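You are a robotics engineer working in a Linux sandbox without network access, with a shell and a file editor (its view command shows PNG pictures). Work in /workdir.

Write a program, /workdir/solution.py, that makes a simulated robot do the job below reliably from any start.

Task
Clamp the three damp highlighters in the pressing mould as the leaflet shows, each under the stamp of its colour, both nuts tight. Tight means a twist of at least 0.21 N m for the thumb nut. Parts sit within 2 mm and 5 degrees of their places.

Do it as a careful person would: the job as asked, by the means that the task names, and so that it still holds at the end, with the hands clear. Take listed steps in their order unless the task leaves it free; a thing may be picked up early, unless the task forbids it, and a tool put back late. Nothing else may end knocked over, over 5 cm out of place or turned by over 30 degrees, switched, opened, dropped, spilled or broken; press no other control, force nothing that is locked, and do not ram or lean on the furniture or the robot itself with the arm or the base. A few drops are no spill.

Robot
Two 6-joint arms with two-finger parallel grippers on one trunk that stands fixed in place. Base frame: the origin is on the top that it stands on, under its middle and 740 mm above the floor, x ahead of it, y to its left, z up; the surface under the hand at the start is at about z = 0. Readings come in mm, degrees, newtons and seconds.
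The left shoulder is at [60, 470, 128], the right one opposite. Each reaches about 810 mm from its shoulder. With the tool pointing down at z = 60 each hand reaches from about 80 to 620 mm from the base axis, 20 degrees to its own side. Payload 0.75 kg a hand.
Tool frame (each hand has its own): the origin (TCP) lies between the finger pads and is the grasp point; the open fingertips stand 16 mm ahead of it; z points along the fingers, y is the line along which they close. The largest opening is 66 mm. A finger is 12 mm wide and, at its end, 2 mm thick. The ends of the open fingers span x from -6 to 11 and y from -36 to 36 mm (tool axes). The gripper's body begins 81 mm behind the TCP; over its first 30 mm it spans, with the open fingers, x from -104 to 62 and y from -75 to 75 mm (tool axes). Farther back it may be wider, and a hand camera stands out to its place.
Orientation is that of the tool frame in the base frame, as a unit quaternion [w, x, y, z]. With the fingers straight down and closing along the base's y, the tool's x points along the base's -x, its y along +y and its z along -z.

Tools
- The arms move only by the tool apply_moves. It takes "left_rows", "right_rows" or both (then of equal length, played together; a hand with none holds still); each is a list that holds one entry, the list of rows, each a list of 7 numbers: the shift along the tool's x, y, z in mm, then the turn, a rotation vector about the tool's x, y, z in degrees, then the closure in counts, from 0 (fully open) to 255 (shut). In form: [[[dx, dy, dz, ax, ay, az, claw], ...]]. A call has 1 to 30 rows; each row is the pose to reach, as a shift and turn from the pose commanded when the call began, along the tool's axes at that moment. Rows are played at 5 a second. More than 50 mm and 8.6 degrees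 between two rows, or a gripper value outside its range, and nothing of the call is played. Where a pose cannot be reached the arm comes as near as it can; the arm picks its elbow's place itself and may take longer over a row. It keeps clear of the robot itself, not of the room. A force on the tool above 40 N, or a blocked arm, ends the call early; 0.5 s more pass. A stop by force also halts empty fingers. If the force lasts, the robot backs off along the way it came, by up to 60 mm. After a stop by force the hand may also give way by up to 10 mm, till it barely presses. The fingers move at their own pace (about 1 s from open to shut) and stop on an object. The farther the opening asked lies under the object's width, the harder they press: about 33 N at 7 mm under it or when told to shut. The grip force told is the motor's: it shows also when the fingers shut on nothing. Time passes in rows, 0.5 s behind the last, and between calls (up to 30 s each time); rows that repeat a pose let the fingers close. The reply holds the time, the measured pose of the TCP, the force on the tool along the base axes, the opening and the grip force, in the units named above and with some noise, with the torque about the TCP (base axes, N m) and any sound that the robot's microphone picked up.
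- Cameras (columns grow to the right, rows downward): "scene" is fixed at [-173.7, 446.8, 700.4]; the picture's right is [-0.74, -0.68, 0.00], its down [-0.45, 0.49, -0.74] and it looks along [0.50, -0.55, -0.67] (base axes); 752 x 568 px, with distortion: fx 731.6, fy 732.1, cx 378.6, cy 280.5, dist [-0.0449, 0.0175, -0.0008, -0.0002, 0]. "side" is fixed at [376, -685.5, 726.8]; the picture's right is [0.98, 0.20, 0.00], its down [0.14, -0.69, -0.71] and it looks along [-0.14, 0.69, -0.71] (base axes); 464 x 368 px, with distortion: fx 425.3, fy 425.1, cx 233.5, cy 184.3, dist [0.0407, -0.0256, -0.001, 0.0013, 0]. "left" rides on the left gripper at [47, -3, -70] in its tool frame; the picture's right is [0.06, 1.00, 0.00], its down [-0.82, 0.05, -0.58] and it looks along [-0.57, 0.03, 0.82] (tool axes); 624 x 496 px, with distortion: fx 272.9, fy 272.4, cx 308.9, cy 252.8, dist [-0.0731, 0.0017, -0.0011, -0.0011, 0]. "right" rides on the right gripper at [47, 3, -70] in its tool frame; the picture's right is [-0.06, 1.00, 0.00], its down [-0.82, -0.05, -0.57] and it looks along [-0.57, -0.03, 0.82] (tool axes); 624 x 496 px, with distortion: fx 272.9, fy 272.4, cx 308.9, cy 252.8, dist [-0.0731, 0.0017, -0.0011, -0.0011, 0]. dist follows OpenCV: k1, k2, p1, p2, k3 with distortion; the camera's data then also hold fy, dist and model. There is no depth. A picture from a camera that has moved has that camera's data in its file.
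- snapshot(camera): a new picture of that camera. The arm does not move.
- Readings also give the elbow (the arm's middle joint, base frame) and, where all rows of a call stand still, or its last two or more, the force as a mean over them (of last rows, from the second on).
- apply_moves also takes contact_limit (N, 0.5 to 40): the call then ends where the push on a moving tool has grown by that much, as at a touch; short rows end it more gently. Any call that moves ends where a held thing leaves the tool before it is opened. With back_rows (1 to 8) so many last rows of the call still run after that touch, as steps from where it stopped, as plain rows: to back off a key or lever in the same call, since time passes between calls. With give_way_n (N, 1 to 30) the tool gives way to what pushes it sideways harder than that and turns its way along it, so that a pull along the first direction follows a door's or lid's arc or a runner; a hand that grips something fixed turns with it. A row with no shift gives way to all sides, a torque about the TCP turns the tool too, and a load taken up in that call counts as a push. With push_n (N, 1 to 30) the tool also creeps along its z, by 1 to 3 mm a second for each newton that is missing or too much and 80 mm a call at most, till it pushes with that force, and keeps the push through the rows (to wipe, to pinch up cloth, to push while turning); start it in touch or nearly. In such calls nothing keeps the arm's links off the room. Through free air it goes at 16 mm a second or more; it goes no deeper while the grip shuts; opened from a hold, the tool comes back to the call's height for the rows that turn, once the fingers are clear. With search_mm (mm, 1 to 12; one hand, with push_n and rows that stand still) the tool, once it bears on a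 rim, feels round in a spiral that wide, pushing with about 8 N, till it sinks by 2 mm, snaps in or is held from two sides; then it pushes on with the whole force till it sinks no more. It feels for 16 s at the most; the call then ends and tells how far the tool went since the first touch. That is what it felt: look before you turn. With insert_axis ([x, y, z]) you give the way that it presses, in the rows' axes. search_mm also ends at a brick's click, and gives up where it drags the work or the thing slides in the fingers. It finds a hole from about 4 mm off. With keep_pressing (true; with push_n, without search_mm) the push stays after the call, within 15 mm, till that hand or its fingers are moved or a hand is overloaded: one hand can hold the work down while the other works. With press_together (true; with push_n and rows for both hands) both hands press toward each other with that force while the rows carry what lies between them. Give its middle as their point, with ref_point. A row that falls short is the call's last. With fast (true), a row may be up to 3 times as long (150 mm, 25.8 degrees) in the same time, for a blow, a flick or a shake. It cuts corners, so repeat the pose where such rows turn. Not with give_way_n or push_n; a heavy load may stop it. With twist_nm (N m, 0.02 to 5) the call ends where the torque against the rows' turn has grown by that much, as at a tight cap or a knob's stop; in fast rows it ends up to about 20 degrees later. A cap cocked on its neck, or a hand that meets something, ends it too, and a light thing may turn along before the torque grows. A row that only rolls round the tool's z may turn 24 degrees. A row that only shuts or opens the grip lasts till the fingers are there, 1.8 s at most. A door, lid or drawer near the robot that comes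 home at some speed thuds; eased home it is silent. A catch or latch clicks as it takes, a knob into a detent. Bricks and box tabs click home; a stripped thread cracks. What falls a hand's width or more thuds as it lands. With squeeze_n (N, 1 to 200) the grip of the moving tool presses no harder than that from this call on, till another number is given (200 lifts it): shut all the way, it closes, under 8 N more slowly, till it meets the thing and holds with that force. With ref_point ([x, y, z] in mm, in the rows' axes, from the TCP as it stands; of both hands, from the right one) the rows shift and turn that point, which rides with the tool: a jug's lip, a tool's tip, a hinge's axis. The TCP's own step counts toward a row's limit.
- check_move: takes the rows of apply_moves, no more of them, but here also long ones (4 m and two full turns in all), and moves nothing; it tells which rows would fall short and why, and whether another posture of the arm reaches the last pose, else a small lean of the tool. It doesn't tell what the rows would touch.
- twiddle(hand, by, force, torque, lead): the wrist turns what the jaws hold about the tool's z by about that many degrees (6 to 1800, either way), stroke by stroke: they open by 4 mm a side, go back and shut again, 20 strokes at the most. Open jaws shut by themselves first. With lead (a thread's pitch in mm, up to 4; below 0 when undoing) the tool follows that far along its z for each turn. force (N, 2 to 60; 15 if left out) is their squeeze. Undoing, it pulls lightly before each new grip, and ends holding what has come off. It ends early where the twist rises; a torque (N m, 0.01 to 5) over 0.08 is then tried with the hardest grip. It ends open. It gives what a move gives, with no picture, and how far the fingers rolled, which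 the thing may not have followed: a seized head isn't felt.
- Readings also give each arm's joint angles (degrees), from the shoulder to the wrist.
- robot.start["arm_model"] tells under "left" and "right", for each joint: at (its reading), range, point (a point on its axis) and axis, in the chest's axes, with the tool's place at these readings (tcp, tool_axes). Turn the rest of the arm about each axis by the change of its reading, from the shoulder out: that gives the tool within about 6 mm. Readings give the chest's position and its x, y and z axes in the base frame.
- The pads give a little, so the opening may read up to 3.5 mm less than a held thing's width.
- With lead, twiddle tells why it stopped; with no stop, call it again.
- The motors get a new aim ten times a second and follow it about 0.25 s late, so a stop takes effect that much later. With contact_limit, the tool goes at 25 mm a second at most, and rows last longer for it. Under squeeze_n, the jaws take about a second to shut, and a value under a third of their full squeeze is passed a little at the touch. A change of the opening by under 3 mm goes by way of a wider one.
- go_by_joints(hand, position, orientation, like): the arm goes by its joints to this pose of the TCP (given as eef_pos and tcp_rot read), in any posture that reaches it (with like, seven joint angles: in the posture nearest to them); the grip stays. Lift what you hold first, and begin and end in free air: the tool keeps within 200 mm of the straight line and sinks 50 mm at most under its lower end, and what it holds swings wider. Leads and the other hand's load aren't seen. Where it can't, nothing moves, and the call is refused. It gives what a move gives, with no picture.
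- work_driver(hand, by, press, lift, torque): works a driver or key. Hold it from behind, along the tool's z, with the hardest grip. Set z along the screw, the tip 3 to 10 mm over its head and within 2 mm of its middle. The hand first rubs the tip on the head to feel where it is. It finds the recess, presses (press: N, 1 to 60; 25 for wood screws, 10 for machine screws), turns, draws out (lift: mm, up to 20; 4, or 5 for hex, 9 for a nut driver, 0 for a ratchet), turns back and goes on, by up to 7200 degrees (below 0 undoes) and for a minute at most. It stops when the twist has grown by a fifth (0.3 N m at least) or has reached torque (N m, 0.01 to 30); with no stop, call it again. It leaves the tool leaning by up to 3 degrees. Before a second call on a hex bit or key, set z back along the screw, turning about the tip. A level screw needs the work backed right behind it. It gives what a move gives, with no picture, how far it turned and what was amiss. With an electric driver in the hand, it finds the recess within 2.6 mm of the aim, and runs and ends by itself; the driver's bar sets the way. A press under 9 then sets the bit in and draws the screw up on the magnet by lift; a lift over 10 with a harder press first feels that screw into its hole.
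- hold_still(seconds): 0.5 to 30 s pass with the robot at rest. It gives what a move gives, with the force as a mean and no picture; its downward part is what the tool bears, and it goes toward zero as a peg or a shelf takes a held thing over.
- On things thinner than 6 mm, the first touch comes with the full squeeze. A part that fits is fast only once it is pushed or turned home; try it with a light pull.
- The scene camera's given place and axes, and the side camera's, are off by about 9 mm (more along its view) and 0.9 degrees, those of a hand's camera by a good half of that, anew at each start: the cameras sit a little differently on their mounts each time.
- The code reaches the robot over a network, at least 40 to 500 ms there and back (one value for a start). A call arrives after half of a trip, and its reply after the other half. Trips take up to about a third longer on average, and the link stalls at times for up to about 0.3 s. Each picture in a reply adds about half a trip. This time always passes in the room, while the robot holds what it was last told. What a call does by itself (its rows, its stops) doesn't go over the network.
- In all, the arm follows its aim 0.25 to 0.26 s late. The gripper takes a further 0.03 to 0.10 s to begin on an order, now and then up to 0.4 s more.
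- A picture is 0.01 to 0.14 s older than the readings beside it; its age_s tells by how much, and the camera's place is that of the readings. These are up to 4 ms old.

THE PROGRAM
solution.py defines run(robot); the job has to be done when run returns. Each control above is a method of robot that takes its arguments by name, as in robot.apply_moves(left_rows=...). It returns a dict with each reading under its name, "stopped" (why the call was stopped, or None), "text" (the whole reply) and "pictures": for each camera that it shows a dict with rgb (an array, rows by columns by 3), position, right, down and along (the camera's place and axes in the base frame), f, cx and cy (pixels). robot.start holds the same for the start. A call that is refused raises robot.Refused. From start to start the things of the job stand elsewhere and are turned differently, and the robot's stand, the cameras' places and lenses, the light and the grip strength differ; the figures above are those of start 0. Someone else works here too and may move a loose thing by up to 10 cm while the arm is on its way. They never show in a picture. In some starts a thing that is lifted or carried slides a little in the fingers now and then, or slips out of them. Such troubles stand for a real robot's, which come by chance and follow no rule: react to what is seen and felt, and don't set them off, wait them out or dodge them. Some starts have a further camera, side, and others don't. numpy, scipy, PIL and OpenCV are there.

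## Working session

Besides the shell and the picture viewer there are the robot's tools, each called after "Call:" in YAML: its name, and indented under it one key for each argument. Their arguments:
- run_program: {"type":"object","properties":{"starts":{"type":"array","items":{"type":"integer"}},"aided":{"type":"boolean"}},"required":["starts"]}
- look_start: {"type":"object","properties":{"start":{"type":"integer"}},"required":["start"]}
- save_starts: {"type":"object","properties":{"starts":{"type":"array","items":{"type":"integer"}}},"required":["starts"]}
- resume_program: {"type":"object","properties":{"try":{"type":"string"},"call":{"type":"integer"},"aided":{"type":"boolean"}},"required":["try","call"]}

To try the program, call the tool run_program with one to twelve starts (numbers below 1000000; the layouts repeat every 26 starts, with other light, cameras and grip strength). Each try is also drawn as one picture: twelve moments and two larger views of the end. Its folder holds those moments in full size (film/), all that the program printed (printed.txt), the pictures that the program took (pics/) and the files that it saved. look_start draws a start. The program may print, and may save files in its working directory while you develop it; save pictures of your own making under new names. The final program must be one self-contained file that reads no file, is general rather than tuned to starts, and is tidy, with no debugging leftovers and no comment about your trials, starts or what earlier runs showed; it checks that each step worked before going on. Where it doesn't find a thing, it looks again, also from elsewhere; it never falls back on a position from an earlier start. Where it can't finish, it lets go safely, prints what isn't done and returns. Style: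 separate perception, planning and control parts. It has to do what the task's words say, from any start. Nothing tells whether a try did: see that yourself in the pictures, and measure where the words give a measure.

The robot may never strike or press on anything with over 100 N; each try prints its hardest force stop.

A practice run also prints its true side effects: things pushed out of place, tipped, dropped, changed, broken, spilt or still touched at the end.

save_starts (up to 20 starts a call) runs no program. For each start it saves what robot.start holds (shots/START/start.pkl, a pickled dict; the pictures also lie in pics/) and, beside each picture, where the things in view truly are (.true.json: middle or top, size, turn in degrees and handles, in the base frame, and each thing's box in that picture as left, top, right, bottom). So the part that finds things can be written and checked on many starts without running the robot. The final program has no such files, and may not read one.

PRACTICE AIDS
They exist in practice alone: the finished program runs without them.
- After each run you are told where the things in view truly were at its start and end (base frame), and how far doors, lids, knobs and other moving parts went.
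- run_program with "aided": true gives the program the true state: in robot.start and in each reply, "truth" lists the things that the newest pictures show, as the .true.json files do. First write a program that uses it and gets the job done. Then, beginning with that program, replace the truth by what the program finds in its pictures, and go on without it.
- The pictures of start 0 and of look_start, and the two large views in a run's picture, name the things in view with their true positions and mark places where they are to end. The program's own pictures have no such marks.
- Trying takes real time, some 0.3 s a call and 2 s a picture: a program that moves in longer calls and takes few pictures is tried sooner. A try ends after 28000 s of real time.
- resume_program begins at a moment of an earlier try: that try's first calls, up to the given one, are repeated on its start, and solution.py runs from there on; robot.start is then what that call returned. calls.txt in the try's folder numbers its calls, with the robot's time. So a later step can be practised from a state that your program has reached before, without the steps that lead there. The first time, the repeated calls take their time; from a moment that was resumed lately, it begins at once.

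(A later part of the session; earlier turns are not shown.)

```bash
cd /workdir; ls; wc -l src/*.py dev/*.py; cat build.sh; grep -v '   move' runs/008_start2/trace.txt | head -80
```

```text
build.sh
dev
mont.py
pics
runs
shots
show.py
solution.py
src
start0
   151 src/a_geom.py
   273 src/b_shapes.py
   342 src/c_vision.py
   159 src/d_scene.py
   216 src/e_plan.py
   137 src/f_control.py
   144 src/g_job.py
    82 dev/ba0.py
    45 dev/base.py
    48 dev/col0.py
    20 dev/e1.py
    27 dev/e2.py
    32 dev/e3.py
    35 dev/e4.py
    24 dev/fr0.py
    11 dev/g0.py
    50 dev/geo.py
    63 dev/hooks.py
    28 dev/kin0.py
    24 dev/lib.py
    39 dev/model0.py
     9 dev/p1.py
    46 dev/p2.py
    53 dev/p3.py
    30 dev/p4.py
    22 dev/p5.py
     9 dev/plot.py
    14 dev/t.py
  2133 total
#!/bin/bash
cd /workdir
if [ "$1" = final ]; then cat src/*.py > solution.py; else cat src/*.py dev/hooks.py $1 > solution.py; fi
python3 -c "import ast;ast.parse(open('/workdir/solution.py').read())" && wc -l solution.py
[14 26s] find mould base [343.6 -60.5   8.8] yaw -90.3 tilt [-0.1 -0.8] | est-true [-1.5 -1.   0.8] ttilt 0 tz [8.0, 84.0]
[14 26s] calib True [344.1 -61.    7.9] yaw -90.5 tilt [ 0. -0.]
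[14 26s] find leaflet [511.8 -50.3  11.2] yaw -89.9 tilt [2.6 0. ] 
[14 26s] find guide plate [449.3 -61.6   8.2] yaw 89.5 tilt [-0.2  0.1] | est-true [-0.7 -1.6  0.2] ttilt 0 tz [8.0, 20.0]
[14 26s] find clamp bar [244.6 -59.8   7.8] yaw 89.6 tilt [-4.1  0.2] | est-true [-0.8  0.2 -0.2] ttilt 0 tz [8.0, 18.0]
[14 26s] find gold pan [430.7 116.8  15.6] yaw 0.0 tilt [-0.2 -0. ] | est-true [ 0.7 -1.2  0.6] ttilt 0 tz [15.0, 23.0]
[14 26s] find rose pan [270.5 118.1  15.1] yaw 0.0 tilt [-0.2 -0.2] | est-true [0.4 0.  0.1] ttilt 0 tz [15.0, 23.0]
[14 26s] find bronze pan [350.5 117.4  15.3] yaw 0.0 tilt [0.1 0. ] | est-true [ 0.5 -0.6  0.3] ttilt 0 tz [15.0, 23.0]
[14 26s] find gold stamp [165.1 -27.8  -0. ] yaw 0.0 tilt [0.  0.4] | est-true [-0.9  1.3 -0. ] ttilt 0 tz [0.0, 32.0]
[14 26s] find rose stamp [ 355.9 -354.     5.9] yaw 0.3 tilt [ -2.8 -10.3] | est-true [-3.8 -0.9  1.6] ttilt 14 tz [-2.0, 43.0]
[14 26s] find bronze stamp [ 322.9 -250.8    8.5] yaw -0.0 tilt [-0.5  1.8] | est-true [-2.3 -0.3  0.4] ttilt 0 tz [8.0, 40.0]
[14 26s] find first nut [ 154.5 -106.1   -0.8] yaw -0.0 tilt [-0.7 -0.3] | est-true [-1.6  0.9 -1.3] ttilt 0 tz [0.0, 17.0]
[14 26s] find second nut [ 144.9 -285.6   -0.5] yaw 0.0 tilt [-1.5  0.5] | est-true [-3.3  1.5 -1. ] ttilt 0 tz [0.0, 17.0]
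[14 26s] choose gold pan left lean 0 spot None
[17 48s] find gold pan [429.4 117.   16.6] yaw 0.0 tilt [0.1 0.4] | est-true [-0.6 -1.   1.6] ttilt 0 tz [15.0, 23.0]
[19 50s]  reloc gold pan 1.00 [429.1 116.9  16.3] yaw 0.0 tilt [ 0. -0.] in mould [-178.4   84.9    8.4] | est-true [-0.9 -1.1  1.3] ttilt 0 tz [15.0, 23.0]
[25 58s]  held gold pan 1.00 [ -1.6   0.  -18.8] yaw 0.3 tilt [ 0.1 -0.2] w 42.60 | est-true [-0.5 -1.1  0.7] ttilt 1 tz [28.0, 37.0]
[27 65s]  held gold pan 1.00 [ -1.5   0.  -19. ] yaw 0.3 tilt [ 0.  -0.2] w 42.60 | est-true [-1.6 -1.1  0.3] ttilt 0 tz [37.0, 46.0]
[29 67s]  held gold pan 1.00 [ -1.5   0.  -19. ] yaw 0.3 tilt [ 0.1 -0.1] w 42.60 | est-true [-1.3 -1.1  1.1] ttilt 0 tz [26.0, 34.0]
[34 74s]  reloc gold pan 1.00 [343.1  -8.8  22.6] yaw -60.0 tilt [ 0.3 -0.3] in mould [-52.4  -0.   14.7] | est-true [-1.9 -0.8  0.6] ttilt 0 tz [22.0, 30.0]
[34 74s]  sunk [-0.1  0.6  0.2 -0.1 -0.2  0.2]
[34 74s] choose rose pan left lean 8 spot None
[37 80s] find rose pan [268.7 117.8  15.8] yaw 0.0 tilt [ 0.4 -0. ] | est-true [-1.3 -0.2  0.8] ttilt 0 tz [15.0, 23.0]
[39 83s]  reloc rose pan 1.00 [268.6 117.9  15.6] yaw 0.0 tilt [ 0.1 -0. ] in mould [-178.7  -75.     7.5] | est-true [-1.4 -0.1  0.6] ttilt 0 tz [15.0, 23.0]
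[45 91s]  held rose pan 1.00 [ -2.9  -0.1 -17.8] yaw 0.2 tilt [7.9 0.6] w 42.40 | est-true [-0.9 -0.3  0.7] ttilt 1 tz [33.0, 42.0]
[47 96s]  held rose pan 1.00 [ -2.9  -0.1 -17.8] yaw 0.2 tilt [7.9 0.7] w 42.40 | est-true [-2.7 -0.9  0.6] ttilt 0 tz [33.0, 41.0]
[49 98s]  held rose pan 1.00 [ -2.9  -0.1 -17.9] yaw 0.2 tilt [7.9 0.7] w 42.40 | est-true [-1.8 -1.   0.2] ttilt 0 tz [25.0, 34.0]
[59 111s]  reloc rose pan 1.00 [342.7 -60.4  22.6] yaw -60.2 tilt [ 0.2 -0.2] in mould [-0.6 -0.1 14.7] | est-true [-2.3 -0.5  0.6] ttilt 0 tz [22.0, 30.0]
[59 111s]  sunk [-0.3 -1.6  2.3 -0.8 -0.3  0. ]
[59 111s] choose bronze pan left lean 0 spot [248.9  99.9]
[62 117s] find bronze pan [348.4 117.1  16.1] yaw 0.0 tilt [0.4 0.2] | est-true [-1.6 -0.9  1.1] ttilt 0 tz [15.0, 23.0]
[64 119s]  reloc bronze pan 1.00 [348.5 117.2  15.9] yaw 0.0 tilt [ 0.1 -0.1] in mould [-178.2    5.     7.8] | est-true [-1.5 -0.8  0.9] ttilt 0 tz [15.0, 23.0]
[73 130s]  held bronze pan 1.00 [ -3.2  -0.  -17.4] yaw -0.0 tilt [0.2 0.1] w 42.70 | est-true [-2.  -0.3  1.2] ttilt 0 tz [32.0, 40.0]
[75 133s]  held bronze pan 1.00 [ -3.2  -0.  -17.3] yaw -0.0 tilt [0.4 0.2] w 42.70 | est-true [-1.6  0.2  0.3] ttilt 1 tz [22.0, 30.0]
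[77 135s]  held bronze pan 1.00 [ -3.4   0.1 -16.9] yaw -0.0 tilt [ 1. -1.] w 42.80 | est-true [-1.3  0.4  0.1] ttilt 1 tz [14.0, 23.0]
[82 140s] reply apply_moves stopped in row 2 (left hand): the force on the tool passed its limit at 43 N (the readings are from after the stop); the commanded pose is now the measured one | stops so far: 1, the hardest at 43 N stopped in row 2 (left hand): the force on the tool passed its limit at 43 N (the readings are from after the stop); the commanded pose is now the measured one
[83 141s] reply apply_moves None | stops so far: 1, the hardest at 43 N
[84 143s] reply apply_moves stopped in row 6 (left hand): the force on the tool passed its limit at 42 N (the readings are from after the stop); the commanded pose is now the measured one | stops so far: 2, the hardest at 43 N stopped in row 6 (left hand): the force on the tool passed its limit at 42 N (the readings are from after the stop); the commanded pose is now the measured one
[85 145s] reply apply_moves None | stops so far: 2, the hardest at 43 N
[87 148s]  reloc bronze pan 1.00 [249.2  99.3  12.8] yaw -59.5 tilt [-8.1 -8.5] in mould [-159.9  -94.4    4.6] | est-true [-1.3 -0.3  0.7] ttilt 12 tz [6.0, 27.0]
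[87 148s]  sunk [ 0.2 -1.   7.5 -0.5 -0.4  0.4]
[87 148s] choose bronze pan right lean 0 spot None
[91 162s] find bronze pan [249.2 100.   12.9] yaw -0.6 tilt [-8.4 -7.9] | est-true [-1.4  0.5  0.8] ttilt 12 tz [6.0, 27.0]
[93 164s]  reloc bronze pan 0.50 [246.   97.7  18.1] yaw -0.6 tilt [-0.4 -0.3] in mould [-157.1  -97.3    9.9] | est-true [-4.  -1.3  6.1] ttilt 12 tz [6.0, 27.0]
[93 164s] Traceback (most recent call last):
  File "solution.py", line 1480, in run
    try: _run(spy)
         ~~~~^^^^^
  File "solution.py", line 1422, in run
    Job(robot).work()
    ~~~~~~~~~~~~~~~^^
  File "solution.py", line 1416, in work
    self.install(step)
    ~~~~~~~~~~~~^^^^^^
  File "solution.py", line 1408, in install
    arm, spot = self.pick(step)
                ~~~~~~~~~^^^^^^
  File "solution.py", line 1363, in pick
    raise Setback("the " + part.name + " has moved")
<run_path>.Setback: the bronze pan has moved

[93 164s] cpu 30.07
```

```bash
cd /workdir; cat src/a_geom.py src/b_shapes.py
```

```text
"""Clamps three highlighter pans in the pressing mould.

Order of work, as on the leaflet: pans, guide plate, stamps, clamp bar, thumb nuts.
Lengths are in millimetres and angles in degrees; a pose is a 4 x 4 matrix.
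"""
import itertools
from dataclasses import dataclass

import cv2
import numpy as np
from scipy import ndimage
from scipy.linalg import block_diag
from scipy.spatial import cKDTree

# --------------------------------------------------------------------------------------
# Geometry
# --------------------------------------------------------------------------------------

RAD = np.pi / 180
UP = np.array([0.0, 0.0, 1.0])


def unit(v):
    return v / np.maximum(np.linalg.norm(v, axis=-1, keepdims=True), 1e-12)


def wrap(angle, period=360.0):
    return (angle + period / 2) % period - period / 2


def rotation(vector):
    """The matrix of a rotation vector."""
    return cv2.Rodrigues(np.asarray(vector, float) * RAD)[0]


def rotation_vector(matrix):
    half = np.array([matrix[2, 1] - matrix[1, 2], matrix[0, 2] - matrix[2, 0],
                     matrix[1, 0] - matrix[0, 1]]) / 2
    cosine = (np.trace(matrix) - 1) / 2
    if cosine < -0.99:
        return cv2.Rodrigues(np.ascontiguousarray(matrix))[0].ravel() / RAD
    return unit(half) * np.arctan2(np.linalg.norm(half), cosine) / RAD


def pose(position=(0, 0, 0), turn=(0, 0, 0)):
    """A pose from a position and a rotation vector or matrix."""
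    result = np.eye(4)
    result[:3, :3] = turn if np.ndim(turn) == 2 else rotation(turn)
    result[:3, 3] = position
    return result


def level_pose(x, y, z, yaw=0.0):
    return pose((x, y, z), (0, 0, yaw))


def quaternion_pose(position, quaternion):
    w, axis = quaternion[0], np.array(quaternion[1:], float)
    return pose(position, unit(axis) * 2 * np.arctan2(np.linalg.norm(axis), w) / RAD)


def inverse(frame):
    return pose(-frame[:3, :3].T @ frame[:3, 3], frame[:3, :3].T)


def transform(frame, points):
    return np.asarray(points, float) @ frame[:3, :3].T + frame[:3, 3]


def nudged(frame, change):
    """The pose shifted by change[:3] and turned about its origin by change[3:] (outer axes)."""
    return pose(frame[:3, 3] + change[:3], rotation(change[3:]) @ frame[:3, :3])


def shifted(frame, x=0.0, y=0.0, z=0.0):
    return pose((x, y, z)) @ frame


def difference(goal, frame):
    """The change for which nudged(frame, change) is the goal."""
    return np.r_[goal[:3, 3] - frame[:3, 3], rotation_vector(goal[:3, :3] @ frame[:3, :3].T)]


def yaw_of(frame):
    return np.arctan2(frame[1, 0], frame[0, 0]) / RAD


def tilt_of(frame):
    return np.arccos(np.clip(frame[2, 2], -1, 1)) / RAD


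def distance(first, second):
    return float(np.linalg.norm(first[:3, 3] - second[:3, 3]))


def box_corners(low, high):
    return np.array(list(itertools.product(*zip(low, high))), float)


class Kinematics:
    """The chain of one arm, as the motors' readings describe it."""

    def __init__(self, start, hand):
        model = start["arm_model"][hand]
        chest = pose(start["chest position"], np.array(start["chest axes"], float).T)
        self.used = [j for j, axis in enumerate(model["axis"]) if any(axis)]
        self.home = np.array(model["at"], float)[self.used]
        self.limits = np.array(model["range"], float)[self.used]
        self.axes = unit(np.array(model["axis"], float)[self.used]) @ chest[:3, :3].T
        self.points = transform(chest, np.array(model["point"], float)[self.used])
        left, _, right = np.linalg.svd(np.array(model["tool_axes"], float).T)
        self.tool = chest @ pose(model["tcp"], left @ right)
        self.shoulder, elbow, wrist = self.points[[1, 2, 4]]
        self.length = np.linalg.norm(elbow - self.shoulder) + np.linalg.norm(wrist - elbow)
        self.wrist_in_tool = transform(inverse(self.tool), wrist)

    def chain(self, joints):
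        """The tool's pose, and a point on each joint's axis with its direction."""
        turn, shift = np.eye(3), np.zeros(3)
        points, axes = np.empty((6, 3)), np.empty((6, 3))
        for j, (axis, point) in enumerate(zip(self.axes, self.points)):
            points[j], axes[j] = turn @ point + shift, turn @ axis
            turn = turn @ rotation(axis * (joints[j] - self.home[j]))
            shift = points[j] - turn @ point
        return pose(shift, turn) @ self.tool, points, axes

    def forward(self, joints):
        return self.chain(joints)[0]

    def jacobian(self, joints):
        tool, points, axes = self.chain(joints)
        return tool, np.vstack([np.cross(axes, tool[:3, 3] - points).T * RAD, axes.T])

    def solve(self, goal, joints):
        """The joints near the given ones that bring the tool to the goal."""
        joints = np.array(joints, float)
        for _ in range(40):
            tool, jacobian = self.jacobian(joints)
            error = difference(goal, tool)
            step = np.linalg.solve(jacobian.T @ jacobian + 1e-4 * np.eye(6), jacobian.T @ error)
            largest = np.abs(step).max()
            joints += step * min(1.0, 20.0 / max(largest, 1e-9))
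            if largest < 1e-3:
                break
        return joints

    def spare_reach(self, tool):
        """By how much the arm is short of being stretched straight at this tool pose."""
        return self.length - np.linalg.norm(transform(tool, self.wrist_in_tool) - self.shoulder)



# --------------------------------------------------------------------------------------
# What the things look like
# --------------------------------------------------------------------------------------


def ramp(values, zero, one):
    return np.clip((values - zero) / (one - zero), 0, 1)


def brightest(colours):
    return np.maximum(np.maximum(colours[..., 0], colours[..., 1]), colours[..., 2])


def hue(colours):
    """Red over green and green over blue, as logarithms; the grey board has (0, 0)."""
    logs = np.log(colours + 0.04)
    return logs[..., 0] - logs[..., 1], logs[..., 1] - logs[..., 2]


def tint(angle, tolerance, faint, full):
    """A colour by its direction from grey; glare may wash it out down to faint."""
    def likeness(colours):
        red, yellow = hue(colours)
        return (ramp(np.abs(np.arctan2(yellow, red) / RAD - angle), tolerance + 5, tolerance - 3)
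                * ramp(np.hypot(red, yellow), faint, full) * ramp(brightest(colours), 0.25, 0.45))
    return likeness


def greyness(colours):
    return ramp(np.hypot(*hue(colours)), 0.22, 0.12)


def whiteness(colours):
    return greyness(colours) * ramp(colours[..., 2], 1.25, 1.7)


def darkness(colours):
    return ramp(brightest(colours), 0.9, 0.5)


def gloom(colours):
    return ramp(np.log(brightest(colours) + 0.02), -0.3, -1.8)


def blueness(colours):
    return ramp(sum(hue(colours)), -0.18, -0.4) * ramp(colours[..., 2], 0.4, 0.7)


@dataclass(frozen=True, eq=False)
class Material:
    """likeness tells it from afar; contrast mixes r, g, b so that it is higher inside."""
    likeness: object
    contrast: tuple
    profile: str = "step"


GREY = Material(greyness, (-1.5, 0, 1.5))
WHITE = Material(whiteness, (0, 0, 1))
BLACK = Material(darkness, (-0.6, -0.6, -0.6))
HOLE = Material(gloom, (-1, -1, -1))
BLUE = Material(blueness, (-1.4, 0, 1.4))
TINTS = {"gold": Material(tint(68, 9, 0.38, 0.52), (1, 0, -1)),
         "rose": Material(tint(-8, 16, 0.12, 0.26), (1.2, -1.2, 0)),
         "bronze": Material(tint(39, 12, 0.17, 0.32), (1.9, -2.1, 0.2))}
LIT = Material(None, (0.4, 0.4, 0.6))
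METAL = Material(None, (0.4, 0.4, 0.4), "any step")
GROOVE = Material(None, (0.4, 0.4, 0.4), "line")


@dataclass(frozen=True)
class Area:
    """A rectangle with rounded corners in a thing's own x, y."""
    half_x: float
    half_y: float
    corner: float = 0.0
    x: float = 0.0
    y: float = 0.0

    def distance(self, points):
        """Negative inside."""
        along = np.abs(points[..., 0] - self.x) - self.half_x + self.corner
        across = np.abs(points[..., 1] - self.y) - self.half_y + self.corner
        return (np.hypot(np.maximum(along, 0), np.maximum(across, 0))
                + np.minimum(np.maximum(along, across), 0) - self.corner)

    def outline(self, spacing):
        """Points round it and the outward directions there; corners are left out."""
        if self.corner == self.half_x == self.half_y:
            angles = np.linspace(0, 2 * np.pi, max(16, int(6.3 * self.corner / spacing)), False)
            outward = np.c_[np.cos(angles), np.sin(angles)]
            return self.corner * outward + (self.x, self.y), outward
        points, outward = [], []
        half = np.array([self.half_x, self.half_y])
        for normal in np.array([(1, 0), (0, 1), (-1, 0), (0, -1)]):
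            along = normal[::-1]
            length = abs(half @ along) - self.corner - 2
            for step in np.linspace(-length, length, max(3, int(2 * length / spacing))):
                points.append(half * normal + step * along + (self.x, self.y))
                outward.append(normal)
        return np.array(points), np.array(outward, float)


def disc(radius, x=0.0):
    return Area(radius, radius, radius, x)


@dataclass
class Edge:
    """Points of an edge; side says on which side of the thing it shows (near, far, both)."""
    points: np.ndarray
    tangents: np.ndarray
    outward: np.ndarray
    material: Material
    side: str = "both"


def rim(area, z, material, side="both", spacing=3.0, hole=False):
    points, outward = area.outline(spacing)
    outward = np.c_[outward, np.zeros(len(points))] * (-1 if hole else 1)
    return Edge(np.c_[points, np.full(len(points), z)], np.cross(UP, outward), outward,
                material, side)


def silhouette(area, low, high, material, spacing=3.0):
    return [rim(area, high, material, "far", spacing), rim(area, low, material, "near", spacing)]


def block_edges(area, low, high, material, spacing=3.0):
    """A block's outline finds it; its top's rim, lit better than its walls, tells its place."""
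    return [rim(area, high, material, "far", spacing), rim(area, high, LIT, "near", spacing),
            rim(area, low, Material(material.likeness, None), "near", spacing)]


def straight(start, end, outward, count, material):
    start, end = np.array(start, float), np.array(end, float)
    return Edge(np.linspace(start, end, count), np.tile(unit(end - start), (count, 1)),
                np.tile(np.array(outward, float), (count, 1)), material)


@dataclass
class Patch:
    """The band between two distances from an area's outline, where a material is (or is not)."""
    area: Area
    z: float
    material: Material
    weight: float = 1.0
    band: tuple = (-1e3, -1.5)


@dataclass
class Shape:
    """A kind of thing. Its frame lies in the middle of its underside, x along its length."""
    footprint: Area
    height: float
    edges: list
    patches: list
    solids: list
    yaws: tuple = (0,)   # the turns in which it is searched for


BOARD_TOP = 8.0
MOULD_TOP = 16.4
POCKET_FLOOR = 14.0
STUD_TOP = 76.0
STUDS = (-87.0, 87.0)
POCKETS = {"gold": -52.0, "rose": 0.0, "bronze": 52.0}
LEAFLET_LEAN = np.tan(27 * RAD)


def board_shape():
    area = Area(280, 140, 14)
    return Shape(area, BOARD_TOP, silhouette(area, 0, BOARD_TOP, GREY, 9.0),
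                 [Patch(area, BOARD_TOP, GREY, 1, (-45, 0)), Patch(area, 0, GREY, -1, (0, 35))],
                 [], range(0, 180, 5))


def mould_shape():
    area = Area(105, 42)
    edges, patches = [rim(area, MOULD_TOP, METAL, "far", 6.0)], []
    for colour, x in POCKETS.items():
        label = Area(21, 5, 0, x, -35)
        edges += [rim(label, MOULD_TOP, TINTS[colour]),
                  rim(disc(22.4, x), MOULD_TOP, GROOVE, spacing=5.0, hole=True)]
        patches += [Patch(label, MOULD_TOP, TINTS[colour], 1 / 3, (-1e3, 0)),
                    Patch(label, MOULD_TOP, TINTS[colour], -1 / 3, (4, 10))]
    solids = [(area, 0, MOULD_TOP)] + [(disc(4, x), MOULD_TOP, STUD_TOP) for x in STUDS]
    return Shape(area, STUD_TOP, edges, patches, solids, range(0, 360, 5))


def pan_shape(colour):
    area, powder, material = disc(22), disc(21.25), TINTS[colour]
    return Shape(area, 8, [rim(powder, 8, material, spacing=2.0)],
                 [Patch(powder, 8, material), Patch(powder, 8, material, -1, (3, 9))],
                 [(area, 0, 8)])


def stamp_shape(colour):
    area, knob, material = disc(21), disc(10), TINTS[colour]
    return Shape(area, 32, block_edges(knob, 8, 32, material, 1.5) + silhouette(area, 0, 8, METAL),
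                 [Patch(knob, 32, material, 0.5), Patch(knob, 20, material, 0.5),
                  Patch(knob, 20, material, -1, (7, 14))],
                 [(area, 0, 8), (knob, 8, 32)])


def plate_shape():
    area, wells = Area(99, 28), [disc(22.87, x) for x in POCKETS.values()]
    holes = wells + [disc(4.87, x) for x in STUDS]
    edges = [rim(area, 12, WHITE, "far", 4.0), rim(area, 12, LIT, "near", 4.0)]
    edges += [rim(hole, 12, WHITE, "far", hole=True) for hole in holes]
    patches = [Patch(area, 12, WHITE, 0.5, (-6, -1)), Patch(area, 12, WHITE, -0.4, (5, 14))]
    for well in wells:
        patches += [Patch(well, 12, WHITE, 0.5 / 3, (1, 5)),
                    Patch(well, 12, WHITE, -0.6 / 3, (-1e3, -6))]
    return Shape(area, 12, edges, patches, [(area, 0, 12)], range(0, 180, 5))


def bar_shape():
    area = Area(99, 13)
    edges = block_edges(area, 0, 10, BLUE, 4.0)
    edges += [rim(disc(4.5, x), 10, BLUE, "far", hole=True) for x in STUDS]
    patches = [Patch(area, 10, BLUE), Patch(area, 5, BLUE, -0.7, (6, 14))]
    patches += [Patch(disc(8, x), 5, BLUE, -0.3, (-1e3, 0)) for x in (-112, 112)]
    return Shape(area, 10, edges, patches, [(area, 0, 10)], range(0, 180, 5))


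def nut_shape():
    area, hole = disc(14.7), disc(4.1)
    return Shape(area, 17, [rim(area, 17, BLACK, "far", 2.0), rim(hole, 17, HOLE, spacing=0.8)],
                 [Patch(area, 17, BLACK, 0.4), Patch(area, 8, BLACK, 0.3),
                  Patch(area, 8, BLACK, -0.7, (7, 14)),
                  Patch(hole, 17, HOLE, 1, (-1e3, -1)), Patch(hole, 17, HOLE, -1, (2, 8))],
                 [(area, 0, 17)])


def leaflet_shape():
    """It leans back from its front edge, which is its x axis."""
    def at(x, z):
        return x, LEAFLET_LEAN * z, z

    edges = [straight(at(-200, 2), at(200, 2), (0, -1, 0), 50, WHITE)]
    edges += [straight(at(x, 8), at(x, 150), (x / 210, 0, 0), 20, WHITE) for x in (-210, 210)]
    patches = [Patch(Area(210, 8, 0, 0, -12), 0, WHITE, -0.5, (-1e3, 0))]
    for z in (12, 60):
        patches += [Patch(Area(210, 6, 0, 0, at(0, z)[1]), z, WHITE, 0.5, (-1e3, 0))]
        patches += [Patch(Area(15, 6, 0, x, at(0, z)[1]), z, WHITE, -0.12, (-1e3, 0))
                    for x in (-228, 228)]
    solids = [(Area(210, 100 - at(0, z)[1] / 2, 0, 0, 100 + at(0, z)[1] / 2), z, z + 14)
              for z in range(0, 265, 14)]
    return Shape(Area(210, 5), 265, edges, patches, solids, range(-120, -59, 2))


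def post_shape():
    return Shape(disc(52), 700, [], [], [(disc(52), 0, 45), (disc(42), 45, 100),
                                         (disc(25), 100, 700)])


def foot_shape():
    return Shape(disc(112), 130, [], [], [(disc(112), 0, 30), (disc(70), 30, 130)])


FINGERTIP = np.array([4.0, 0.0, 16.0])
FINGER_HULL = np.array([(9.4, -0.3, 16), (-1, -0.3, 16), (25, 4, -40), (25, 27, -40),
                        (27, 45, -58), (-29, 6, -70), (-29, 60, -70)])


def finger_shape(side):
    """The outer, inner and end edge of a finger in the tool's axes, with its pad at y = 0."""
    lines = [((9.80, 0.60, 14), (15.83, 13.74, -16), (1, 0, 1), 24),
             ((-1.93, 0.01, 13), (-15.58, 3.46, -29), (0, -1, 0), 24),
             ((7.40, -0.19, 16), (1.05, -0.23, 16), (0, -1, 0), 8)]
    edges = [straight(*np.array(line[:3]) * (1, side, 1), line[3], BLACK) for line in lines]
    return Shape(Area(6, 1), 0, edges, [], [])
```

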